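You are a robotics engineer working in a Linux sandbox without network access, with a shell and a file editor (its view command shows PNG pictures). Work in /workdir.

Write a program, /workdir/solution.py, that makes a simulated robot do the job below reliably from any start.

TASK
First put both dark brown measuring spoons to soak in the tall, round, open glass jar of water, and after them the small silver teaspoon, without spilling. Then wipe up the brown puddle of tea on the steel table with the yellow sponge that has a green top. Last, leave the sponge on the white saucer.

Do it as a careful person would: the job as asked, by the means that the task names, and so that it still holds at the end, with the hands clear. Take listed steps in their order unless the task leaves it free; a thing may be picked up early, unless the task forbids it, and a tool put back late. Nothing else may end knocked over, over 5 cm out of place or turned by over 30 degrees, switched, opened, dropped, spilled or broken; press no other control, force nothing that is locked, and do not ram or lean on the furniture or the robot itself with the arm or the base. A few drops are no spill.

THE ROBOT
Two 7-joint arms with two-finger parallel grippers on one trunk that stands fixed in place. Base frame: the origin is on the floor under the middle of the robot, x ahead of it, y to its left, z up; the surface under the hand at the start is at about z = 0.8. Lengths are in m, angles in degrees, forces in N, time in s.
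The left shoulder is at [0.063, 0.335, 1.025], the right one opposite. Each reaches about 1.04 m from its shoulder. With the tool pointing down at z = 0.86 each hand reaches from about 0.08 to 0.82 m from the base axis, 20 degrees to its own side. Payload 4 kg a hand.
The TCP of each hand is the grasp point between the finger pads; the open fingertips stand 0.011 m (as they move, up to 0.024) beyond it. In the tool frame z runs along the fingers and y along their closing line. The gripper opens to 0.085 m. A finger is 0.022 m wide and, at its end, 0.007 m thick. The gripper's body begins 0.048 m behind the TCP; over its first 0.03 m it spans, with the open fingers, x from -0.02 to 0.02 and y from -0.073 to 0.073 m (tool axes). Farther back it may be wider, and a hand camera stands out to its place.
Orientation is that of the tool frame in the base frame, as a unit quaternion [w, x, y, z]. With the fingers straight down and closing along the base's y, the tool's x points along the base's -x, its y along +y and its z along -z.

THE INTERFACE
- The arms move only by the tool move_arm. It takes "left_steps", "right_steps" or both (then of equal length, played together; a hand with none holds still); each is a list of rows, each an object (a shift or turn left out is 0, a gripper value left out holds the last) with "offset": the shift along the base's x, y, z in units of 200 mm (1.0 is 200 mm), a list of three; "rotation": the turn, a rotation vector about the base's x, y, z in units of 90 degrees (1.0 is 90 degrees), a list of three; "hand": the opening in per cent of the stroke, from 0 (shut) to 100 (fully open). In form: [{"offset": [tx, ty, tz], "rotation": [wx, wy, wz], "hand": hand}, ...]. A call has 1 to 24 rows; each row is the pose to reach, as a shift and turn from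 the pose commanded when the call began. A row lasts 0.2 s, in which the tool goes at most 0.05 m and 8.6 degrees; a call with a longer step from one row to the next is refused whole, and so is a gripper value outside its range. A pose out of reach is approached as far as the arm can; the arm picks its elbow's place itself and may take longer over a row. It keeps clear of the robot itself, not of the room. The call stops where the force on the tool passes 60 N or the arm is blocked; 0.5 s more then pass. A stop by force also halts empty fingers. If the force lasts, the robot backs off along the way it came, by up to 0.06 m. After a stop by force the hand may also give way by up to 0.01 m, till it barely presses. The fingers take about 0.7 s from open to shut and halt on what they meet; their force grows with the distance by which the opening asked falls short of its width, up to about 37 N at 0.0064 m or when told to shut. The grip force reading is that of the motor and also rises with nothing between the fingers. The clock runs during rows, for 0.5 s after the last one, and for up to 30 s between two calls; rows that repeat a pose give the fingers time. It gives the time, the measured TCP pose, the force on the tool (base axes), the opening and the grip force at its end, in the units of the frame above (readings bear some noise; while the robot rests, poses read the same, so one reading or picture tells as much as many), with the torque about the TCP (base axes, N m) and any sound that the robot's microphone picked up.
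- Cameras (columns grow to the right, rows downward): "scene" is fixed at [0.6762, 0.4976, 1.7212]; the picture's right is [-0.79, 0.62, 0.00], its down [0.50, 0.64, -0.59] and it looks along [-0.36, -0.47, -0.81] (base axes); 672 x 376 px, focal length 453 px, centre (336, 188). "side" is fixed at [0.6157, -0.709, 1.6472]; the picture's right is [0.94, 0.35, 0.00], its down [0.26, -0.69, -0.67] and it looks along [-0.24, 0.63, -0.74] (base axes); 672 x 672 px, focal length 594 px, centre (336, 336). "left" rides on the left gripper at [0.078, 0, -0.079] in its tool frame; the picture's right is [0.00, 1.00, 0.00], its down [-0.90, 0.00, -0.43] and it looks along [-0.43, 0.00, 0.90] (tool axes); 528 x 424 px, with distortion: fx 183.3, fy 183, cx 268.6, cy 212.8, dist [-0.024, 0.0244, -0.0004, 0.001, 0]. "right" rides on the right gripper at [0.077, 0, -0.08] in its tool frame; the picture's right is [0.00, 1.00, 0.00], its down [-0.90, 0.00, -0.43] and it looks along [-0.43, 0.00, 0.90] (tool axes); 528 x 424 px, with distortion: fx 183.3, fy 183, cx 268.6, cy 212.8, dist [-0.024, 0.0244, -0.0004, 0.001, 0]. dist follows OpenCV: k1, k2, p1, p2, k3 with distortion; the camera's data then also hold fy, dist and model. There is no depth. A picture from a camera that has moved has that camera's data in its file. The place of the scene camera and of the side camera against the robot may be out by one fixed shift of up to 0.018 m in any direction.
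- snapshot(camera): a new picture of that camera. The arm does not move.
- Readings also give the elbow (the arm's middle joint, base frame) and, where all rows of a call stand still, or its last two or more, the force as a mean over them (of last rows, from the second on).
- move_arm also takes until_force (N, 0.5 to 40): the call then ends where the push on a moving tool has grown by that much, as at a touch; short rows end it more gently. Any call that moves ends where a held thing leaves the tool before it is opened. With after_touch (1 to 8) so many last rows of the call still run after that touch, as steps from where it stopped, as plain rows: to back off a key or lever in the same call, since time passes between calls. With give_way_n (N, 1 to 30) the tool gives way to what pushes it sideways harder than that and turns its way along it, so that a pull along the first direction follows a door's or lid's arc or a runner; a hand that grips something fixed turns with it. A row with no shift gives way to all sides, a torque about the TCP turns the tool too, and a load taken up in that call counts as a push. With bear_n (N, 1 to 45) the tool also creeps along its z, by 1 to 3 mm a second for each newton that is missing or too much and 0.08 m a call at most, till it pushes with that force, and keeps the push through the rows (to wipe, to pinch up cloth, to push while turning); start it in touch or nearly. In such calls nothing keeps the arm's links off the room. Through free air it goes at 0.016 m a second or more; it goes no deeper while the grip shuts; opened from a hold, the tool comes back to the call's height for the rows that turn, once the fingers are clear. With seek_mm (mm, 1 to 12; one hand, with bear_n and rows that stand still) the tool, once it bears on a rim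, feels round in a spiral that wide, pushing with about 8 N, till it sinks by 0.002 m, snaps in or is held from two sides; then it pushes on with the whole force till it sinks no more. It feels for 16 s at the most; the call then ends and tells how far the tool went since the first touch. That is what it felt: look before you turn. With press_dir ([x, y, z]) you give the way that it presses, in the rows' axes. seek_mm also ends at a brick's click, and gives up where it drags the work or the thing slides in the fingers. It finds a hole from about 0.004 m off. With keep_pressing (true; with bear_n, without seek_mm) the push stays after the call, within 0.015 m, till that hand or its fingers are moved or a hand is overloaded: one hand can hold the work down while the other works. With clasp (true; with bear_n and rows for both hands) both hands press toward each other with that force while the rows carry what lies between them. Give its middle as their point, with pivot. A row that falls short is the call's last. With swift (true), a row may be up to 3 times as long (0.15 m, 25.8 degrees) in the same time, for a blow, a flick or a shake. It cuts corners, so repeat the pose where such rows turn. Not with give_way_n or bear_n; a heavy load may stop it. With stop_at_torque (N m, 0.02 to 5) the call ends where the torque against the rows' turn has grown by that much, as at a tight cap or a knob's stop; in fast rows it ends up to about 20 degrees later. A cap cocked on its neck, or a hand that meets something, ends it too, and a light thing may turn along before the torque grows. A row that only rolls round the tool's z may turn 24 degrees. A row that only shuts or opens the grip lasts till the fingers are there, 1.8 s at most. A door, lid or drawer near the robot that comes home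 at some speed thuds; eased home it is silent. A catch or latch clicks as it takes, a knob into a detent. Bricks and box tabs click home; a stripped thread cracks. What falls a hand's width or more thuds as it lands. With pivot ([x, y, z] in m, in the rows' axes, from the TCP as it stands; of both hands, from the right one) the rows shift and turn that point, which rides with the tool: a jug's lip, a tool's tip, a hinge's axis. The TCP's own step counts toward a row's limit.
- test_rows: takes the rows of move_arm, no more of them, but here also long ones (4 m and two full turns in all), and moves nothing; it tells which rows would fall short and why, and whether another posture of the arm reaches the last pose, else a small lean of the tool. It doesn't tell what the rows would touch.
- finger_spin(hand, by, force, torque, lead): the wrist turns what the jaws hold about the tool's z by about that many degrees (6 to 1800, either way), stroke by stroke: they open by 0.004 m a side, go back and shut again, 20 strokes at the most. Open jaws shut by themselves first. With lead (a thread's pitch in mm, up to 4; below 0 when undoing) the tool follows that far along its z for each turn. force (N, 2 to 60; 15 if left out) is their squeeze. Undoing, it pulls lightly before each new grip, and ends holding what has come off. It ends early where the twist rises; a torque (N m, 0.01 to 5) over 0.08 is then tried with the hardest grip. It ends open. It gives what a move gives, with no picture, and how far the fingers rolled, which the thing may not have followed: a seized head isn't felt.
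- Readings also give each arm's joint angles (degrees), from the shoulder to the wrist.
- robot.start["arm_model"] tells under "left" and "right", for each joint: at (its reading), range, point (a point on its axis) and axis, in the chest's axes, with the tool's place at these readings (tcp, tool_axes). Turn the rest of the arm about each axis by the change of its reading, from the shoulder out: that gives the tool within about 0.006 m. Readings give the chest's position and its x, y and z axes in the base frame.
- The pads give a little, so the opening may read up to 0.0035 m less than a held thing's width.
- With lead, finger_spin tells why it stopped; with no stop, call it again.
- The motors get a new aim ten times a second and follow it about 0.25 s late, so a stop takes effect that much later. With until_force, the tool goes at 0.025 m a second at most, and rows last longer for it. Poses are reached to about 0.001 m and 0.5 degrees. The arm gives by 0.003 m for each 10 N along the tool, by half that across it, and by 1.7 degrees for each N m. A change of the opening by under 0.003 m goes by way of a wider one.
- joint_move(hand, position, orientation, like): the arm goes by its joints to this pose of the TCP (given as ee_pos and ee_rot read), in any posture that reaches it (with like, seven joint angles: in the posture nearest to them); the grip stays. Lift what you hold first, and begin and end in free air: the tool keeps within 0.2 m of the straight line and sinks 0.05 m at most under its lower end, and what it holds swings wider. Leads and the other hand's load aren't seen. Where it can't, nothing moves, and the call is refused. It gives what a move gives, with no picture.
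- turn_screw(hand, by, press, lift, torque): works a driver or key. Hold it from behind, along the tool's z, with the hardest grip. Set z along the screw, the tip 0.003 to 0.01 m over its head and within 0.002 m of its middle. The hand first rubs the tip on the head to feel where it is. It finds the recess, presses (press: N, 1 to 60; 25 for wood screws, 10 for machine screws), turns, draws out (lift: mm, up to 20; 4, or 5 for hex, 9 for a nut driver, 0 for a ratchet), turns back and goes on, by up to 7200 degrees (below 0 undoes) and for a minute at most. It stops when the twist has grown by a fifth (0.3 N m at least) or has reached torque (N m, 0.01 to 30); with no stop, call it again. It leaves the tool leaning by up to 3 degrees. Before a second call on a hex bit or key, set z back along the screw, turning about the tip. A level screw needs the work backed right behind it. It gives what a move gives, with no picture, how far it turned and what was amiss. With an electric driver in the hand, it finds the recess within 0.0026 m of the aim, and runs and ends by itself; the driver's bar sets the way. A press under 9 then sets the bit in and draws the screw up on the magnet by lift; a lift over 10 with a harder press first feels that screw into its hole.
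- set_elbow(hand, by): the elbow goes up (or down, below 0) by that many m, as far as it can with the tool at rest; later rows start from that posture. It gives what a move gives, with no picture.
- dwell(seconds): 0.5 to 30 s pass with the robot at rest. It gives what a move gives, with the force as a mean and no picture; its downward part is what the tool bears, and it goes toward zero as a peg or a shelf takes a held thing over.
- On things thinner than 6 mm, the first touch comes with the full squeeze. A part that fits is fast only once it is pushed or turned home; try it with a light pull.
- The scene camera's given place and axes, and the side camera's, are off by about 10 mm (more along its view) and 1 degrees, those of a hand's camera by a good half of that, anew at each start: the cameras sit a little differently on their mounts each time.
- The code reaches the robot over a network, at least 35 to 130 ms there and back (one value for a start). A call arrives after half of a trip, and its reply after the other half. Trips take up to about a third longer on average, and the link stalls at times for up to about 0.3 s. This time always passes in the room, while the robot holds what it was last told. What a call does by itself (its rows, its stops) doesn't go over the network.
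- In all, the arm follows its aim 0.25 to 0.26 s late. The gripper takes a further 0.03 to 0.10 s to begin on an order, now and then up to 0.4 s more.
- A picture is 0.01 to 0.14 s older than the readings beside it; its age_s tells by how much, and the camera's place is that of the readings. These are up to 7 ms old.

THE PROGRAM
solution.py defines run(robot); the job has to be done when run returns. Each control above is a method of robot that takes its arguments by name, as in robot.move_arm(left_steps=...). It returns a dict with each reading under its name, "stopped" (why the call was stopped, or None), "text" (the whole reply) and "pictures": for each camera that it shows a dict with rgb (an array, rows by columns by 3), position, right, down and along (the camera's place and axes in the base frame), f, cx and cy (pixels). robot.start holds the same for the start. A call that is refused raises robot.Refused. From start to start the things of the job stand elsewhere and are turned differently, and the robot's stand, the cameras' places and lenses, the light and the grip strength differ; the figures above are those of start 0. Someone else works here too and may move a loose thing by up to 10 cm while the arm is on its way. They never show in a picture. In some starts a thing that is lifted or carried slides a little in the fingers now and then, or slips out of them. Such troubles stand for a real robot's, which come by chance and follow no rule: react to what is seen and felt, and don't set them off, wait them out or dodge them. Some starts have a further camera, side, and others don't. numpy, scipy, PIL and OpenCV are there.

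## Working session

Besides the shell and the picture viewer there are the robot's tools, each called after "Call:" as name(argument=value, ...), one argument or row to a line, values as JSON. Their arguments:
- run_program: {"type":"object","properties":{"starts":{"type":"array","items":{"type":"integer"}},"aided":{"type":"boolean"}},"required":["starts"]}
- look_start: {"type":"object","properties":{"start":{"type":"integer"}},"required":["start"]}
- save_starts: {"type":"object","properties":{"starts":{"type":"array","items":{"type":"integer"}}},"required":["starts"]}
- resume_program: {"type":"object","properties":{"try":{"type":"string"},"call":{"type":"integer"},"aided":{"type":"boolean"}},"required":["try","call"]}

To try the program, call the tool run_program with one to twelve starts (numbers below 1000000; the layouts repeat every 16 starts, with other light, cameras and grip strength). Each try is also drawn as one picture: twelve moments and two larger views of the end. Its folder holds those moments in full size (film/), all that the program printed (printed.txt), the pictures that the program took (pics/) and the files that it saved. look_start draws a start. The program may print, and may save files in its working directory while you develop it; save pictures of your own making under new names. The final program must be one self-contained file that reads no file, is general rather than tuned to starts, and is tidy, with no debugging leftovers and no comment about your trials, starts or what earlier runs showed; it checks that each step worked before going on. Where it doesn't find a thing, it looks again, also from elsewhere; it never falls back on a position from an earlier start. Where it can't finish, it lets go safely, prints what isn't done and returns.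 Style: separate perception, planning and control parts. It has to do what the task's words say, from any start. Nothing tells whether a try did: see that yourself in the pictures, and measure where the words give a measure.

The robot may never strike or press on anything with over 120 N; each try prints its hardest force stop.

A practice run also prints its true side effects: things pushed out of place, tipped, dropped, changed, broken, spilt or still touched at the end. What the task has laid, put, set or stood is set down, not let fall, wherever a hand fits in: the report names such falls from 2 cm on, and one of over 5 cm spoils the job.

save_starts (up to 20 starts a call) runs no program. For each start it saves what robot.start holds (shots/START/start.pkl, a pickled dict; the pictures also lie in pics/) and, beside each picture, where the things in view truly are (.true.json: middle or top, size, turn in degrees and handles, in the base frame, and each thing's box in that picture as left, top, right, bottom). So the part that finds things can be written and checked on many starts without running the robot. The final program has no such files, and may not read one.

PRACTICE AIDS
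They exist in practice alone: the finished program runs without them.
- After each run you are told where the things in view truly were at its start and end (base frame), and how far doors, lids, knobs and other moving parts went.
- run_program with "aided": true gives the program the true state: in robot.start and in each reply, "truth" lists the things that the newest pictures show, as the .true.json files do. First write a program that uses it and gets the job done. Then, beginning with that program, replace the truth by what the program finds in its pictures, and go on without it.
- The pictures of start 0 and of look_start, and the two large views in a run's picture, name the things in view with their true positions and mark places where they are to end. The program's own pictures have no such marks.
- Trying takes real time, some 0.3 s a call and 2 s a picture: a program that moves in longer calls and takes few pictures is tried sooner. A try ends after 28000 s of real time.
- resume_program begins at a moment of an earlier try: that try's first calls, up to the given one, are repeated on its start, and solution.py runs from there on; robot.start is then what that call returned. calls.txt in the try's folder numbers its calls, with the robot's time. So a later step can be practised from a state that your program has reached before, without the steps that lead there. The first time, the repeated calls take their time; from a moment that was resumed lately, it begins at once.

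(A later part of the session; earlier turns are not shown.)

```bash
cd /workdir; ls; cat mk.sh; wc -l src/*.py; ls runs | tail -30
```

```text
base.py
dbg.txt
dev.py
ed.py
fake.py
fake2.py
geo.py
kin.py
lay.py
log.pkl
mk.sh
mkset.py
mkstand.py
mont.py
mounts.pkl
mounts2.pkl
mounts3.pkl
mounts4.pkl
mounts5.pkl
pics
pv.py
runs
shots
showlog.py
solution.py
src
src_bak1
src_bak2
stand.pkl
start0
t1.py
t10.py
t11.py
t12.py
t13.py
t14.py
t15.py
t2.py
t3.py
t4.py
t5.py
t6.py
t7.py
t8.py
t9.py
v
#!/bin/sh
cd /workdir/src && cat a_head.py b_kin.py c_see.py d_plan.py e_ctl.py f_job.py $1 > ../solution.py && python -c "import ast;ast.parse(open('/workdir/solution.py').read())"
   196 src/a_head.py
   146 src/b_kin.py
   516 src/c_see.py
   393 src/d_plan.py
   139 src/e_ctl.py
   367 src/f_job.py
   113 src/x_aided.py
    34 src/x_collect.py
    23 src/x_elbow.py
    29 src/x_grip.py
    68 src/x_spy.py
  2024 total
009_start7
010_start0
010_start1
010_start3
010_start7
011_start3
012_start11
012_start2
012_start4
012_start7
013_start0
013_start1
013_start2
013_start3
013_start5
013_start6
013_start8
013_start9
014_start10
014_start12
014_start13
014_start14
014_start15
014_start16
014_start17
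014_start18
014_start19
014_start20
014_start21
014_start23
```

```bash
cd /workdir; cat src/a_head.py src/b_kin.py
```

```text
"""Soak three spoons in the jar, wipe up the tea, leave the sponge on the saucer.

Parts: the things, geometry and kinematics, perception, planning, control, the job.
Lengths are in metres and angles in degrees, all in the robot's base frame.
"""
import contextlib
import copy
import functools
import itertools
from dataclasses import dataclass, field, replace

import cv2
import numpy as np
from scipy import fft, ndimage, optimize
from scipy.spatial import ConvexHull
from scipy.spatial.transform import Rotation

# ======================================================================================
# The things
# ======================================================================================

TABLE_Z = 0.80
JAR_RADIUS, JAR_INNER_RADIUS = 0.05, 0.047
JAR_FLOOR_Z, WATER_Z, JAR_RIM_Z = TABLE_Z + 0.004, TABLE_Z + 0.078, TABLE_Z + 0.164
HANDLES_TOP_Z = TABLE_Z + 0.2
SPONGE_LENGTH, SPONGE_WIDTH, SPONGE_HEIGHT = 0.095, 0.064, 0.03
SAUCER_RADIUS, SAUCER_HEIGHT, SAUCER_BED_Z = 0.075, 0.02, TABLE_Z + 0.01


@dataclass(frozen=True)
class SpoonKind:
    """The shape of a lying spoon; handle lists (distance from the end, width, height) along the handle."""
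    name: str
    length: float
    handle: tuple
    bowl_length: float
    bowl_width: float
    bowl_height: float
    bowl_depth: float
    grip_at: float
    dark: bool

    @property
    def bowl_at(self):
        return self.length - self.bowl_length / 2

    def width(self, along):
        return np.interp(along, *np.array(self.handle)[:, [0, 1]].T)

    def height(self, along):
        return np.interp(along, *np.array(self.handle)[:, [0, 2]].T)


MEASURING_SPOON = SpoonKind(
    "measuring spoon", 0.19, ((0, 0.02, 0.002), (0.046, 0.0175, 0.0066), (0.054, 0.0087, 0.0075),
                              (0.136, 0.0087, 0.016), (0.152, 0.015, 0.018)),
    bowl_length=0.04, bowl_width=0.04, bowl_height=0.0195, bowl_depth=0.0195, grip_at=0.024, dark=True)
TEASPOON = SpoonKind(
    "teaspoon", 0.14, ((0, 0.009, 0.001), (0.04, 0.008, 0.0035), (0.07, 0.006, 0.009), (0.094, 0.005, 0.009)),
    bowl_length=0.046, bowl_width=0.029, bowl_height=0.007, bowl_depth=0.006, grip_at=0.056, dark=False)
FACE_DOWN_SPOON = replace(MEASURING_SPOON, handle=tuple((*row[:2], 0.002) for row in MEASURING_SPOON.handle),
                          bowl_height=0.003, bowl_depth=-0.0195)
WAYS_TO_LIE = {MEASURING_SPOON: (MEASURING_SPOON, FACE_DOWN_SPOON), TEASPOON: (TEASPOON,)}


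@dataclass(eq=False)
class Spoon:
    """A spoon on the table: its middle and the direction of its bowl."""
    kind: SpoonKind
    middle: np.ndarray
    angle: float

    @property
    def place(self):
        return np.array([*self.middle, self.angle])

    def point(self, along, height=0.0):
        """A point of its middle line, measured from the end of the handle."""
        return np.array([*(self.middle + (along - self.kind.length / 2) * heading(self.angle)), TABLE_Z + height])

    def turned_to(self, angle):
        """The same spoon, turned about the place where it is gripped."""
        lever = self.kind.length / 2 - self.kind.grip_at
        return Spoon(self.kind, self.middle + lever * (heading(angle) - heading(self.angle)), angle)

    @property
    def end(self):
        return self.point(0, self.kind.height(0))

    @property
    def bowl(self):
        return self.point(self.kind.bowl_at, self.kind.bowl_height)


@dataclass
class Hold:
    """A spoon in the fingers; axes and origin take a spoon that lies along x at (0, 0) to the tool frame."""
    kind: SpoonKind
    axes: np.ndarray
    origin: np.ndarray

    @classmethod
    def taken(cls, spoon, pose):
        """The pads turn the handle into line as they shut."""
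        spoon, to_tool = spoon.turned_to(pose[3] - 180), tool_axes(pose).T
        return cls(spoon.kind, to_tool @ turn(2, spoon.angle), to_tool @ ([*spoon.middle, 0] - pose[:3]))

    def slipped(self, pivot, dx, dz=0.0, twist=0.0, dy=0.0):
        pinch, turned = np.array([0, 0, 0.021]), turn(1, pivot) @ turn(2, twist)
        return Hold(self.kind, turned @ self.axes, turned @ (self.origin - pinch) + pinch + [dx, dy, dz])

    def in_tool(self, points):
        return points @ self.axes.T + self.origin

    @property
    def end(self):
        return self.in_tool(Spoon(self.kind, np.zeros(2), 0).end)

    @property
    def bowl(self):
        return self.in_tool(Spoon(self.kind, np.zeros(2), 0).bowl)

    @property
    def angle(self):
        """From the fingers' direction toward the camera's side."""
        x, _, z = self.bowl - self.end
        return np.degrees(np.arctan2(x, z))

    def points(self):
        """Points on the spoon's skin, in the tool frame."""
        kind, lying = self.kind, Spoon(self.kind, np.zeros(2), 0)
        handle = [lying.point(along, kind.height(along)) + [0, side * kind.width(along) / 2, 0]
                  for along in np.arange(0, kind.length - kind.bowl_length, 0.014) for side in (-1, 1)]
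        bowl = [lying.bowl + [size * x * kind.bowl_length / 2, size * y * kind.bowl_width / 2, -depth * kind.bowl_depth]
                for size, depth, step in ((1, 0, 30), (0.75, 0.66, 60), (0, 1, 360))
                for x, y in heading(np.arange(0, 360, step))]
        return self.in_tool(np.array(handle + bowl))


@dataclass
class Sponge:
    middle: np.ndarray
    angle: float
    bottom_z: float

    @property
    def raised(self):
        return self.bottom_z > TABLE_Z

    @property
    def place(self):
        return np.array([*self.middle, self.angle])


@dataclass
class Scene:
    """What has been found on the table. standing holds (bowl, end) of the spoons in the jar, from the jar's axis."""
    jar: np.ndarray = None
    spoons: list = field(default_factory=list)
    standing: list = field(default_factory=list)
    sponge: Sponge = None
    saucer: np.ndarray = None
    puddle: np.ndarray = None
    open_ground: list = field(default_factory=list)

    def lying(self, kind):
        return [spoon for spoon in self.spoons if spoon.kind.name == kind.name]

    def update_spoons(self, seen):
        """Each spoon just seen replaces the nearest known one of its kind."""
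        for spoon in seen:
            if known := [other for other in self.lying(spoon.kind) if other not in seen]:
                self.spoons.remove(min(known, key=lambda other: distance(other.middle, spoon.middle)))
            self.spoons.append(spoon)

    def blocks(self):
        """Each thing with its outline as a rounded segment, and the height of its top."""
        if self.jar is not None:
            yield self.jar, self.jar, self.jar, JAR_RADIUS + 0.005, HANDLES_TOP_Z
        if self.saucer is not None:
            yield self.saucer, self.saucer, self.saucer, SAUCER_RADIUS, TABLE_Z + SAUCER_HEIGHT
        if self.sponge is not None:
            half = 0.025 * heading(self.sponge.angle)
            yield self.sponge, self.sponge.middle - half, self.sponge.middle + half, 0.035, self.sponge.bottom_z + SPONGE_HEIGHT
        for spoon in self.spoons:
            top = TABLE_Z + abs(spoon.kind.bowl_depth) + 0.005
            yield spoon, spoon.end[:2], spoon.bowl[:2], spoon.kind.width(0) / 2, top
            yield spoon, spoon.bowl[:2], spoon.bowl[:2], spoon.kind.bowl_width / 2, top

    def note_open_ground(self):
        """The table between the things of the job is free; beyond them anything may stand."""
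        for _, a, b, radius, _ in self.blocks():
            self.open_ground += [point[:2] for end in (a, b) for point in ring(end, radius + 0.03, TABLE_Z)]
        if self.puddle is not None:
            self.open_ground += [point[:2] for point in ring(self.puddle.mean(0), 0.1, TABLE_Z)]


# ======================================================================================
# Geometry and kinematics
#
# A pose is [x, y, z, yaw, pitch, roll]. With all angles zero the fingers point down and
# the hand camera is on the robot's side. A positive pitch swings the fingers toward the
# yaw's direction, so that the camera comes to lie underneath. The yaw is not wrapped.
# ======================================================================================

MIRROR = {"left": -1, "right": 1}
UPPER_ARM, FOREARM, WRIST_TO_TCP = 0.4208, 0.3143, 0.3095
JOINT_LOW = np.array([-150, -110, -1, 14, -158, 20, -158])
JOINT_HIGH = np.array([150, 110, 1, 140, 158, 113, 158])
CAMERA_IN_TOOL = np.array([0.077, 0.0, -0.08])
FULL_OPENING = 0.085


def turn(axis, angle):
    """Rotation matrices about a base axis (0, 1, 2), for any array of angles."""
    angle = np.radians(angle)
    i, j = (axis + 1) % 3, (axis + 2) % 3
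    matrix = np.zeros(np.shape(angle) + (3, 3))
    matrix[..., axis, axis] = 1
    matrix[..., i, i] = matrix[..., j, j] = np.cos(angle)
    matrix[..., j, i] = np.sin(angle)
    matrix[..., i, j] = -np.sin(angle)
    return matrix


def tool_axes(pose):
    pose = np.asarray(pose, float)
    return turn(2, pose[..., 3]) @ turn(0, pose[..., 5]) @ turn(1, 180 - pose[..., 4])


def heading(angle):
    angle = np.radians(angle)
    return np.stack([np.cos(angle), np.sin(angle)], -1)


def bearing(vector):
    vector = np.asarray(vector)
    return np.degrees(np.arctan2(vector[..., 1], vector[..., 0]))


def wrap(angle, period=360):
    return (angle + period / 2) % period - period / 2


def best_of(rated):
    """The best of (rating, thing) pairs, or None if there are none."""
    return max(rated, key=lambda entry: entry[0], default=(0, None))[1]


def ring(middle, radius, z):
    return np.array([[*(middle[:2] + radius * heading(angle)), z] for angle in range(0, 360, 30)])


def distance(a, b):
    return np.linalg.norm(np.asarray(a)[..., :2] - np.asarray(b)[..., :2], axis=-1)


def segment_distance(points, a, b):
    along = np.clip((points - a) @ (b - a) / max((b - a) @ (b - a), 1e-12), 0, 1)
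    return np.linalg.norm(points - a - along[..., None] * (b - a), axis=-1)


def placed(poses, points):
    """Points fixed to the tool, at each of the poses."""
    poses = np.atleast_2d(poses)
    return points @ np.swapaxes(tool_axes(poses), 1, 2) + poses[:, None, :3]


def pose_placing(point_in_tool, point, yaw, pitch=0.0, roll=0.0):
    """The pose that brings a point fixed to the tool to a point in the room."""
    pose = np.array([0, 0, 0, yaw, pitch, roll], float)
    pose[:3] = np.asarray(point) - tool_axes(pose) @ point_in_tool
    return pose


def shifted(pose, dx=0.0, dy=0.0, dz=0.0):
    return pose + np.array([dx, dy, dz, 0, 0, 0])


def at_height(pose, z):
    return shifted(pose, dz=z - pose[2])


def shoulder(side):
    return np.array([0.06, -0.33 * MIRROR[side], 1.0247])


def joint_angles(side, poses):
    """Inverse kinematics with the elbow straight up; NaN where a pose is out of reach."""
    poses = np.atleast_2d(poses)
    axes = tool_axes(poses)
    wrist = poses[:, :3] - WRIST_TO_TCP * axes[:, :, 2] - shoulder(side)
    reach = np.linalg.norm(wrist, axis=1)
    with np.errstate(invalid="ignore"):
        elbow = 180 - np.degrees(np.arccos((UPPER_ARM**2 + FOREARM**2 - reach**2) / (2 * UPPER_ARM * FOREARM)))
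        lift = np.degrees(np.arccos(wrist[:, 2] / reach)
                          - np.arccos((UPPER_ARM**2 + reach**2 - FOREARM**2) / (2 * UPPER_ARM * reach)))
    swing = bearing(wrist)
    rest = np.swapaxes(turn(2, swing) @ turn(1, lift + elbow), 1, 2) @ axes @ turn(2, 180)
    first = np.degrees(np.arctan2(rest[:, 1, 2], rest[:, 0, 2]))
    bend = np.degrees(np.arccos(np.clip(rest[:, 2, 2], -1, 1)))
    last = np.degrees(np.arctan2(rest[:, 2, 1], -rest[:, 2, 0]))
    sign = MIRROR[side]
    return np.stack([sign * swing, lift, 0 * lift, elbow, -sign * first, bend, -sign * last], 1)


def joint_margins(side, poses):
    """Degrees left to the nearest joint limit at each pose; far below zero where the arm can't get there."""
    poses = np.atleast_2d(poses)
    angles = joint_angles(side, poses)
    margins = np.delete(np.minimum(angles - JOINT_LOW, JOINT_HIGH - angles), 2, axis=1).min(1)
    same_turn = np.abs(poses[:, 3] - rough_yaw(side, angles[:, 0], angles[:, 6])) < 180
    return np.where(same_turn, margins, -99.0)


def rough_yaw(side, first_joint, last_joint):
    """Tells which whole turn an unwrapped yaw is in."""
    return MIRROR[side] * (first_joint + last_joint - 180)


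def joint_margin(side, path):
    """The least margin along a finely sampled path."""
    jumps = np.abs(np.diff(joint_angles(side, path), axis=0))
    return -99.0 if (jumps > 30).any() else float(joint_margins(side, path).min())


def path_lengths(waypoints, step, turn_step):
    """Running length of a path, counted in steps of the given size."""
    change = np.diff(waypoints, axis=0)
    size = np.maximum(np.linalg.norm(change[:, :3], axis=1) / step,
                      np.linalg.norm(change[:, 3:], axis=1) / turn_step)
    return np.concatenate([[0], np.cumsum(size + 1e-9)])


def poses_along(waypoints, lengths, at):
    return np.stack([np.interp(at, lengths, column) for column in np.asarray(waypoints).T], 1)


def sample_path(waypoints, step=0.02, turn_step=6.0):
    lengths = path_lengths(waypoints, step, turn_step)
    return poses_along(waypoints, lengths, np.union1d(np.arange(0, lengths[-1], 1.0), lengths))
```

```bash
cd /workdir; cat src/c_see.py
```

```text
# ======================================================================================
# Perception: pictures and outlines
# ======================================================================================

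CELL = 0.0025


@dataclass(frozen=True)
class Cue:
    """What marks a thing's edge: a mix of log colours that is lower inside it or, with no mix, any contrast.

    Edges steeper than faint (per pixel) all count much alike.
    """
    mix: tuple
    faint: float
    blur: float = 0.8

    def edges(self, light):
        """The gradient, and the field that weights() is tested against."""
        channel = cv2.GaussianBlur(light @ np.float32(self.mix or (1 / 3,) * 3), (0, 0), self.blur)
        gradient = np.dstack([cv2.Sobel(channel, cv2.CV_32F, *order, scale=1 / 8) for order in ((1, 0), (0, 1))])
        if self.mix:
            return gradient, gradient / np.sqrt((gradient**2).sum(2, keepdims=True) + self.faint**2)
        levels = np.clip(gradient * 1000 + 128.5, 0, 255).astype(np.uint8)
        shading = np.dstack([cv2.medianBlur(levels[..., axis].copy(), 15) for axis in (0, 1)])
        gx, gy = np.moveaxis(gradient - (np.float32(shading) - 128) / 1000, 2, 0)
        grain = cv2.GaussianBlur(np.dstack([gx * gx - gy * gy, 2 * gx * gy, gx * gx + gy * gy]), (0, 0), 0.6)
        return gradient, grain / (grain[..., 2:] + self.faint**2)

    def weights(self, normals):
        """Where the normal is zero, any contrast counts against the thing."""
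        x, y = normals[..., 0], normals[..., 1]
        return normals if self.mix else np.stack([x * x - y * y, 2 * x * y, x * x + y * y - 1], -1)


DARK = Cue((1 / 3, 1 / 3, 1 / 3), 0.06)
WATER_BLUE = Cue((1, -0.5, -0.5), 0.008, blur=1.2)
GREEN = Cue((1, -1, 0), 0.04)
CONTRAST = Cue((), 0.012)
SILVER = Cue((), 0.02)


def sample(image, pixels):
    flat = pixels.reshape(-1, 2).T[::-1]
    channels = np.moveaxis(np.atleast_3d(image), 2, 0)
    values = [ndimage.map_coordinates(channel, flat, order=1, mode="nearest") for channel in channels]
    return np.stack(values, -1).reshape(*pixels.shape[:-1], -1)


class View:
    """A picture of a hand camera; mount is the camera's place and rotation vector in the tool frame."""

    def __init__(self, picture, tool_pose, mount):
        self.picture = picture
        self.light = np.log(picture["rgb"].astype(np.float32) + 12)
        self.edges = functools.cache(lambda cue, light=self.light: cue.edges(light))
        self.focal = np.array([picture["f"], picture.get("fy", picture["f"])])
        self.centre = np.array([picture["cx"], picture["cy"]])
        self.distortion = picture.get("dist", np.zeros(5))
        self.last_free_row = picture["cy"] + 0.1 * picture["f"]
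        self.place(tool_pose, mount)

    def place(self, tool_pose, mount):
        self.tool_pose, self.mount = tool_pose, mount
        axes = tool_axes(tool_pose)
        self.position = tool_pose[:3] + axes @ mount[:3]
        self.axes = axes @ Rotation.from_rotvec(mount[3:]).as_matrix()
        return self

    def with_mount(self, mount):
        return copy.copy(self).place(self.tool_pose, mount)

    def in_tool_frame(self):
        """The same view for things fixed to the tool, which may lie between the fingers."""
        return self.down_to(1.1).place(np.array([0, 0, 0, 0, 180, 0]), self.mount)

    def down_to(self, slope):
        """The same view, used only as far as this below the picture's centre (in focal lengths)."""
        view = copy.copy(self)
        view.last_free_row = self.centre[1] + slope * self.focal[1]
        return view

    def project(self, points):
        """Pixels of the points; those behind the camera land far outside the picture."""
        x, y, depth = np.moveaxis((points - self.position) @ self.axes, -1, 0)
        x, y = (np.where(depth > 0.01, np.clip(v / np.maximum(depth, 0.01), -3, 3), 3) for v in (x, y))
        k1, k2, p1, p2, k3 = self.distortion
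        r2 = np.minimum(x * x + y * y, 4)
        gain = 1 + r2 * (k1 + r2 * (k2 + r2 * k3))
        bent = [x * gain + 2 * p1 * x * y + p2 * (r2 + 2 * x * x), y * gain + p1 * (r2 + 2 * y * y) + 2 * p2 * x * y]
        return np.stack(bent, -1) * self.focal + self.centre

    def shows(self, pixels):
        """True for pixels inside the picture and above the fingers."""
        return (pixels > 2).all(-1) & (pixels[..., 0] < self.light.shape[1] - 3) & (pixels[..., 1] < self.last_free_row)

    def from_above(self, grid, z):
        """The picture laid flat on a level plane, and the part of that which it shows."""
        pixels = self.project(np.dstack([grid, np.full(grid.shape[:2], z)])).astype(np.float32)
        return cv2.remap(self.light, pixels, None, cv2.INTER_LINEAR, borderMode=cv2.BORDER_REPLICATE), self.shows(pixels)


def ground_grid(low, high):
    """The (x, y) of each cell of a map; x grows with the column and y with the row."""
    return np.dstack(np.meshgrid(np.arange(low[0], high[0], CELL), np.arange(low[1], high[1], CELL)))


def grid_round(middle, reach):
    return ground_grid(middle[:2] - reach, middle[:2] + reach)


@dataclass
class Outline:
    """Points on a thing's edges, with the edges' directions (anticlockwise as seen).

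    part numbers the pieces that are judged apart.
    """
    points: np.ndarray
    tangents: np.ndarray
    part: np.ndarray
    cue: Cue

    @classmethod
    def of(cls, curves, cue, parts=None):
        """From a list of polylines."""
        steps = np.vstack([np.diff(curve, axis=0) for curve in curves])
        return cls(np.vstack([(curve[1:] + curve[:-1]) / 2 for curve in curves]),
                   steps / np.linalg.norm(steps, axis=1, keepdims=True),
                   np.repeat(parts or range(len(curves)), [len(curve) - 1 for curve in curves]), cue)

    def moved(self, axes, origin):
        """Several axes and origins give a stack of outlines, which are scored all at once."""
        axes = np.swapaxes(axes, -1, -2)
        return replace(self, points=self.points @ axes + origin[..., None, :], tangents=self.tangents @ axes)

    def only(self, chosen):
        return Outline(self.points[chosen], self.tangents[chosen], self.part[chosen], self.cue)

    def with_margin(self, width):
        """The same, with points round it that have to be free of edges."""
        points = self.points + width * self.tangents[:, [1, 0, 2]] * [1, -1, 0]
        clear = np.flatnonzero([distance(point, self.points).min() > 0.9 * width for point in points])[::2]
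        return Outline(np.vstack([self.points, points[clear]]), np.vstack([self.tangents, 0 * points[clear]]),
                       np.append(self.part, self.part[clear]), self.cue)

    def at(self, place):
        """Lying at (x, y, angle)."""
        place = np.asarray(place, float)
        return self.moved(turn(2, place[..., 2]), place * [1, 1, 0])

    def projected(self, view):
        """Its pixels, and its outward normals there."""
        pixels = view.project(self.points)
        along = view.project(self.points + 0.001 * self.tangents) - pixels
        return pixels, along[..., ::-1] * [-1, 1] / (np.linalg.norm(along, axis=-1, keepdims=True) + 1e-9)

    def support(self, view):
        """How well each point lies on an edge of the picture (1 at best), and whether it is in view."""
        pixels, normals = self.projected(view)
        shown = view.shows(pixels)
        return (sample(view.edges(self.cue)[1], pixels) * self.cue.weights(normals)).sum(-1) * shown, shown

    def score(self, views):
        return sum(self.support(view)[0].mean(-1) for view in views)

    def visible_score(self, view, least_share):
        """The mean support of what is in view, for an outline of which a part is hidden."""
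        support, shown = self.support(view)
        return support.sum() / max(shown.sum(), least_share * len(shown))

    def part_scores(self, views):
        """The mean support of each part; low for a part of which little is in view."""
        support, shown = np.sum([self.support(view) for view in views], axis=0)
        return np.bincount(self.part, support) / np.maximum(np.bincount(self.part, shown), 0.7 * np.bincount(self.part))

    def nearest_edges(self, view, reach):
        """The strongest edge within reach (pixels) of each point: its pixel, and its normal or zero if there is none."""
        pixels, normals = self.projected(view)
        steps = np.arange(-reach, reach + 0.1, 0.2)
        rise = (sample(view.edges(self.cue)[0], pixels[:, None] + steps[:, None] * normals[:, None]) * normals[:, None]).sum(-1)
        rise = rise if self.cue.mix else np.abs(rise)
        peak = np.maximum(rise - 0.7 * rise.max(1, keepdims=True), 0) + 1e-9
        found = view.shows(pixels) & (rise.max(1) > np.maximum(rise[:, [0, -1]].max(1), self.cue.faint / 2))
        return pixels + (peak @ steps / peak.sum(1))[:, None] * normals, normals * found[:, None]


def ellipse(middle, half_length, half_width, count, first=0, last=360):
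    flat = heading(np.linspace(first, last, count + 1)) * [half_length, half_width]
    return np.column_stack([flat, np.zeros(count + 1)]) + middle


def search(views, outline, grid, angles, count, allowed=True):
    """The likeliest places (x, y, angle) of an outline on a map."""
    parts = [outline.part == part for part in np.unique(outline.part)]
    reach = int(np.linalg.norm(outline.points[:, :2], axis=1).max() / CELL) + 2
    shape = [fft.next_fast_len(size + reach, real=True) for size in grid.shape[:2]]
    spectra = []
    for part in parts:
        flat = [view.from_above(grid, outline.points[part, 2].mean()) for view in views]
        total = sum(outline.cue.edges(light)[1] * (shown & allowed)[..., None] for light, shown in flat)
        total = total / np.sqrt(np.maximum(sum(shown for _, shown in flat), 1))[..., None]
        spectra.append(fft.rfft2(np.moveaxis(np.float32(total), 2, 0), shape))
    best, best_angle = np.full(grid.shape[:2], -np.inf), np.zeros(grid.shape[:2])
    for angle in angles:
        turned = outline.at((0, 0, angle))
        weights = outline.cue.weights(turned.tangents[:, 1::-1] * [1, -1])
        columns, rows = -np.round(turned.points[:, :2] / CELL).astype(int).T
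        kernels = np.zeros((len(parts), weights.shape[1], *shape), np.float32)
        for kernel, part in zip(kernels, parts):
            np.add.at(kernel, (slice(None), rows[part], columns[part]), weights[part].T / part.sum())
        matches = fft.irfft2((fft.rfft2(kernels) * spectra).sum(1), shape)[:, :grid.shape[0], :grid.shape[1]]
        score = matches.mean(0) + matches.min(0)
        best_angle[score > best] = angle
        best = np.maximum(best, score)
    peaks = np.argwhere(best == ndimage.maximum_filter(best, 9))
    peaks = peaks[np.argsort(-best[tuple(peaks.T)])[:count]]
    return [np.array([*grid[row, column], best_angle[row, column]]) for row, column in peaks]


def climb(score, start, steps):
    """The nearest maximum of a score; steps gives the size of each value's first changes."""
    start, steps = np.asarray(start, float), np.asarray(steps, float)
    simplex = np.vstack([np.zeros(len(steps)), np.eye(len(steps))])
    result = optimize.minimize(lambda change: -score(start + change * steps), simplex[0], method="Nelder-Mead",
                               options={"initial_simplex": simplex, "xatol": 0.03, "fatol": 1e-3})
    return start + result.x * steps


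def fit_to_edges(model, start, spread, reaches):
    """The values that lay a model on the pictures' edges; model(values) lists (view, outline, weight)."""
    def misfit(change, values, edges):
        values = values + change * spread
        offsets = [weight * ((view.project(outline.points) - pixels) * normals).sum(1)
                   for (view, outline, weight), (pixels, normals) in zip(model(values), edges)]
        return np.concatenate([*offsets, (values - start) / spread])

    values = start
    for reach in reaches:
        edges = [outline.nearest_edges(view, reach) for view, outline, _ in model(values)]
        fit = optimize.least_squares(misfit, np.zeros(len(start)), loss="soft_l1", args=(values, edges), max_nfev=8)
        values = values + fit.x * spread
    return values


def refine(views, outline, place, reach=0.004):
    """The best place (x, y, angle) near a rough one."""
    steps = np.arange(-reach, reach + 1e-6, 0.002)
    places = place + np.array(list(itertools.product(steps, steps, (-5, -2.5, 0, 2.5, 5))))
    start = places[outline.at(places).score(views).argmax()]
    return climb(lambda place: outline.at(place).score(views), start, [0.001, 0.001, 1])


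def locate(views, outline, grid, least, angles=(0,), count=1, allowed=True):
    """(quality, place) of up to count places where each part of the outline scores well enough, best first."""
    places = [refine(views, outline, place) for place in search(views, outline, grid, angles, count + 2, allowed)]
    found = []
    for quality, place in sorted(((outline.at(place).part_scores(views).min(), place) for place in places),
                                 key=lambda entry: -entry[0]):
        if quality >= least and all(distance(place, other) > 0.015 for _, other in found):
            found.append((quality, place))
    return found[:count]


# ======================================================================================
# Perception: the cameras' mounts
# ======================================================================================

def pad_outline():
    """The edges of the wide open finger pads that a hand's own camera sees, in the tool frame."""
    near, far, tip, root = 0.0125, -0.0105, 0.0107, -0.0281
    face, bevel, back = 0.04285, 0.0434, 0.0487
    lines = np.array([[(near, bevel, root + 0.002), (near, bevel, tip - 0.003)],
                      [(near - 0.003, bevel, tip), (far + 0.003, face, tip)],
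                      [(far, face, tip - 0.003), (far, face, root + 0.003)],
                      [(near, back, tip - 0.013), (near, back, root + 0.002)],
                      [(near, back - 0.001, root), (near, bevel + 0.001, root)]])
    lines = np.vstack([lines, lines[:, ::-1] * [1, -1, 1]])
    return Outline.of([np.linspace(a, b, 5 + int(np.linalg.norm(b - a) / 0.002)) for a, b in lines], DARK)


def stated_mount(picture, tool_pose):
    axes = tool_axes(tool_pose)
    turned = np.array([picture[name] for name in ("right", "down", "along")]) @ axes
    return np.concatenate([(picture["position"] - tool_pose[:3]) @ axes, Rotation.from_matrix(turned.T).as_rotvec()])


class Calibration:
    """Finds how a hand camera really sits, from views taken with the fingers wide open."""

    def __init__(self, views):
        """The fingers, which stay put while all else blurs in the pictures' mean, give the camera's shift."""
        mean = {**views[0].picture, "rgb": np.mean([view.picture["rgb"] for view in views], 0)}
        self.views, self.pads = views, pad_outline()
        self.fingers = View(mean, views[0].tool_pose, views[0].mount).in_tool_frame()
        roughly = replace(self.pads, cue=replace(DARK, blur=2.5))
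        shifts = itertools.product(*(np.arange(-reach, reach, 0.003) for reach in (0.021, 0.018, 0.027)))
        self.mount = max((self.fingers.mount + [*shift, 0, 0, 0] for shift in shifts),
                         key=lambda mount: roughly.score([self.fingers.with_mount(mount)]))
        self.refine([], tilt_spread=0.0005)

    def refine(self, things, tilt_spread=0.009):
        """Things on the table, as (outline, place), give its tilt: all views must show them at one place."""
        def model(values):
            mount, places = values[:6], values[6:].reshape(-1, 3)
            views = [view.with_mount(mount) for view in self.views]
            outlines = [outline.at(place) for (outline, _), place in zip(things, places)]
            return [(self.fingers.with_mount(mount), self.pads, 3.0), *itertools.product(views, outlines, [1.0])]

        start = np.concatenate([self.mount, *(place for _, place in things)])
        spread = np.array([0.01] * 3 + [tilt_spread] * 3 + [0.02, 0.02, 10] * len(things))
        self.mount = fit_to_edges(model, start, spread, (5, 3.5, 2.5, 2))[:6]


# ======================================================================================
# Perception: the things
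# ======================================================================================

def spoon_outline(kind):
    """The spoon's middle is over the origin and its bowl lies along x."""
    along = np.arange(0, kind.handle[-1][0], 0.003)
    right = np.column_stack([along, -kind.width(along) / 2, TABLE_Z + kind.height(along)])
    left = (right * [1, -1, 1])[::-1]
    bowl = [ellipse([kind.bowl_at, 0, TABLE_Z + kind.bowl_height], kind.bowl_length / 2, kind.bowl_width / 2, 18, *arc)
            for arc in ((-160, 0), (0, 160))]
    outline = Outline.of([right, left, np.linspace(left[-1], right[0], 7), *bowl], DARK if kind.dark else SILVER,
                         [0, 0, 0, 1, 2])
    return outline.at((-kind.length / 2, 0, 0))


def circle_outline(radius, z, cue):
    return Outline.of([ellipse([0, 0, z], radius, radius, 40, first, first + 180) for first in (0, 180)], cue)


def sponge_outline(bottom_z):
    corners = np.array([[x * SPONGE_LENGTH / 2, y * SPONGE_WIDTH / 2, bottom_z + SPONGE_HEIGHT]
                        for x, y in ((-1, -1), (1, -1), (1, 1), (-1, 1), (-1, -1))])
    return Outline.of([np.linspace(a, b, 21)[2:-2] for a, b in itertools.pairwise(corners)], GREEN, [0, 1, 0, 1])


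SPOON_OUTLINES = {kind: spoon_outline(kind) for kind in (MEASURING_SPOON, FACE_DOWN_SPOON, TEASPOON)}
LYING_OUTLINES = {**SPOON_OUTLINES, TEASPOON: SPOON_OUTLINES[TEASPOON].with_margin(0.012)}
WATER_OUTLINE = circle_outline(0.0473, WATER_Z, WATER_BLUE)
SAUCER_OUTLINE = circle_outline(SAUCER_RADIUS, TABLE_Z + SAUCER_HEIGHT, CONTRAST)
SPONGE_OUTLINES = {bottom_z: sponge_outline(bottom_z) for bottom_z in (TABLE_Z, SAUCER_BED_Z)}
TABLE_GRID = ground_grid((0.15, -0.68), (0.95, 0.68))
ALL_ANGLES = np.arange(0, 360, 5)


def find_landmarks(views):
    """The plainest things on the table, as (outline, place); they show up even through roughly known cameras."""
    wanted = ((SPOON_OUTLINES[MEASURING_SPOON], ALL_ANGLES, 2), (SAUCER_OUTLINE, (0,), 1))
    return [(outline, place) for outline, angles, count in wanted
            for _, place in locate(views, outline, TABLE_GRID, 0.4, angles, count)]


def find_jar(views, grid, last_place):
    """The glass hardly shows, but the water's surface does; less of it will do where the jar was last seen."""
    rated = [(quality + 0.18 * (last_place is not None and distance(place, last_place) < 0.01), place[:2])
             for quality, place in locate(views, WATER_OUTLINE, grid, 0.2, count=2)]
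    return best_of(entry for entry in rated if entry[0] > 0.43)


def find_saucer(views, grid):
    return next((place[:2] for _, place in locate(views, SAUCER_OUTLINE, grid, 0.6)), None)


def find_sponge(views, grid, saucer):
    """The sponge, on the table or on the saucer."""
    found = [(quality, Sponge(place[:2], place[2], bottom_z)) for bottom_z, outline in SPONGE_OUTLINES.items()
             for quality, place in locate(views, outline, grid, 0.4, np.arange(0, 180, 9))]
    return best_of((quality, sponge) for quality, sponge in found
                   if sponge.raised == (saucer is not None and distance(sponge.middle, saucer) < SAUCER_RADIUS + 0.015))


def sponge_in_fingers(view):
    """True if the sponge's green top runs evenly through the fingers."""
    view = view.in_tool_frame()
    along = 0.002 * np.arange(-35, 36)
    light = sample(view.light, view.project(np.outer(along, [1, 0, 0]) + [0, 0, 0.002]))
    stretches, _ = ndimage.label(light[:, 1] - light[:, 0] > 0.15)
    green = along[(stretches == stretches[35]) & (stretches > 0)]
    return len(green) > 30 and abs(green.mean()) < 0.016


def find_spoons(views, kind, grid, count, scene):
    """Up to count spoons of a kind that lie on the table, the surest first."""
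    allowed = np.ones(grid.shape[:2], bool)
    for thing, a, b, radius, _ in scene.blocks():
        if not (isinstance(thing, Spoon) and thing.kind.name == kind.name) and thing is not scene.saucer:
            allowed &= segment_distance(grid, a, b) > radius + 0.004
    found, least = [], 0.5 if kind.dark else 0.25 if len(views) < 3 else 0.16
    for way in WAYS_TO_LIE[kind]:
        if sum(quality > 0.8 for quality, _ in found) < count:
            places = locate(views, LYING_OUTLINES[way], grid, least, ALL_ANGLES, count, allowed)
            found += [(quality, Spoon(way, place[:2], place[2])) for quality, place in places]
    spoons = []
    for _, spoon in sorted(found, key=lambda entry: -entry[0]):
        if all(distance(spoon.middle, other.middle) > 0.015 for other in spoons):
            spoons.append(spoon)
    return spoons[:count]


def still_there(view, outline, place, reach):
    """True if a thing, of which a part may be hidden, lies within reach of where it was seen."""
    place_now = refine([view], outline, place, reach)
    return outline.at(place_now).visible_score(view, 0.3) > 0.45 and distance(place_now, place) < 1.5 * reach


def find_hold(view, hold):
    """The spoon as it now sits in the fingers, where it may have slid and pivoted; None if it isn't seen."""
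    view, whole = view.in_tool_frame(), SPOON_OUTLINES[hold.kind]
    beyond_fingers = whole.only(whole.points[:, 0] + hold.kind.length / 2 > hold.kind.grip_at + 0.014)

    def outline(slip):
        slipped = hold.slipped(*slip)
        return beyond_fingers.moved(slipped.axes, slipped.origin)

    def match(slip):
        return outline(slip).visible_score(view, 0.4) - abs(slip[0]) / 400 - abs(slip[1]) * 4

    trials = itertools.product(np.arange(-40, 31, 2.0), np.arange(-0.018, 0.013, 0.002), [0], [-1, 0, 1], [0])
    slip = fit_to_edges(lambda slip: [(view, outline(slip), 2.0)], np.array(max(trials, key=match)),
                        np.array([10, 0.005, 0.0005, 1, 0.0005]), (4, 3, 2))
    return hold.slipped(*slip) if outline(slip).visible_score(view, 0.4) > 0.4 else None


def darkness(view):
    """For each pixel, from 0 to 1, how much darker it is than its surroundings."""
    grey = view.picture["rgb"].mean(2).astype(np.uint8)
    return np.clip((np.log(cv2.medianBlur(grey, 61) + 12.0) - view.light.mean(2)) / 0.2, 0, 1).astype(np.float32)


def possible_stands():
    """All ways (bowl, end) in which a measuring spoon may stand in the jar, from the jar's axis."""
    def disc(radius, step):
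        points = np.array(list(itertools.product(np.arange(-radius, radius + 1e-6, step), repeat=2)))
        return points[np.linalg.norm(points, axis=1) <= radius]

    floor = JAR_FLOOR_Z + MEASURING_SPOON.bowl_length / 2 - 0.003
    bowls = np.array([[*spot, z] for spot in disc(0.036, 0.004) for z in (floor, floor + 0.022, floor + 0.044)])
    ends = disc(0.072, 0.004)
    bowls, ends = np.repeat(bowls, len(ends), 0), np.tile(ends, (len(bowls), 1))
    rise = np.sqrt(MEASURING_SPOON.bowl_at**2 - distance(bowls, ends) ** 2)
    return np.stack([bowls, np.column_stack([ends, bowls[:, 2] + rise])], 1)


def standing_spheres(standing):
    """Centres and radii of balls that together make up the measuring spoons in the jar."""
    kind = MEASURING_SPOON
    along = np.append(np.arange(0.006, kind.handle[-1][0], 0.006), kind.bowl_at)
    radii = np.append(kind.width(along[:-1]) / 2, kind.bowl_width / 2)
    centres = [end + np.outer(along / kind.bowl_at, bowl - end) for bowl, end in standing]
    return np.reshape(centres, (-1, 3)), np.tile(radii, len(standing))


def silhouette(view, stand):
    """The pixels that a standing measuring spoon covers, at half the picture's size."""
    centres, radii = standing_spheres([stand])
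    sizes = radii * view.focal[0] / ((centres - view.position) @ view.axes[:, 2])
    mask = np.zeros(view.light.shape[:2], np.uint8)
    for x, y, size in np.round(16 * np.column_stack([view.project(centres), sizes])).astype(int).tolist():
        cv2.circle(mask, (x, y), size, 1, -1, shift=4)
    return mask[::2, ::2] > 0


def find_standing(views, jar):
    """The one or two measuring spoons in the jar whose silhouettes best explain what is dark in the views."""
    darks, stands, axis = [darkness(view) for view in views], possible_stands(), np.append(jar, 0)
    for share, (view, dark) in itertools.product(np.linspace(0, 0.9, 10), zip(views, darks)):
        points = axis + stands[:, 0] + share * (stands[:, 1] - stands[:, 0])
        stands = stands[sample(cv2.dilate(dark, np.ones((3, 3))), view.project(points))[:, 0] > 0.6]
    if not len(stands):
        return []
    stands = np.random.default_rng(0).permutation(stands)[:1500]
    pixels = [np.flatnonzero([silhouette(view, axis + stand) for view in views]) for stand in stands]
    used = np.unique(np.concatenate(pixels))
    covered = np.float32([np.isin(used, own) for own in pixels])
    worth = np.array(darks)[:, ::2, ::2].ravel()[used] - 0.4
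    shared = (covered * worth) @ covered.T
    alone = shared.diagonal()
    together = (alone[:, None] + alone - shared) * (np.linalg.norm(stands[:, None, 0] - stands[:, 0], axis=2) > 0.022)
    if together.max() > 1.08 * alone.max() > 0:
        return [stands[index] for index in np.unravel_index(together.argmax(), together.shape)]
    return [stands[alone.argmax()]] if alone.max() > 50 else []


def tea_patches(views, grid, least_tint):
    """The patches of the table that are tinted like tea, each as its cells' (x, y), the largest first.

    A tint has to show in most of the views that cover it, which leaves out what the steel mirrors.
    """
    tints = []
    for view in views:
        light, shown = view.from_above(grid, TABLE_Z)
        tint = -np.diff(cv2.GaussianBlur(light, (0, 0), 0.8), axis=2)
        tints.append(np.where(shown[..., None], tint - (np.median(tint[shown], 0) if shown.any() else 0), np.inf))
    covering = np.isfinite(tints).sum(0)
    middle = np.take_along_axis(np.sort(tints, 0), np.maximum(covering - 1, 0)[None] // 2, 0)[0]
    red, yellow = np.moveaxis(np.where(covering > 1, middle, 0), 2, 0)
    labels, count = ndimage.label((yellow > least_tint) & (red > 0) & (red < yellow))
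    return sorted((grid[labels == label] for label in range(1, count + 1)), key=len, reverse=True)


def find_puddle(views, sponge):
    patches = [patch for patch in tea_patches(views, TABLE_GRID, 0.11)
               if len(patch) * CELL**2 > 0.001 and (sponge is None or distance(patch.mean(0), sponge.middle) > 0.065)]
    return next(iter(patches), None)


def find_tea_left(views, puddle):
    """The cells in and round the puddle's place that still show tea."""
    patches = tea_patches(views, grid_round(puddle.mean(0), 0.15), 0.07)
    return np.vstack([np.zeros((0, 2))] + [patch for patch in patches if len(patch) >= 3
                                           and distance(patch.mean(0), puddle).min() < 0.04])
```

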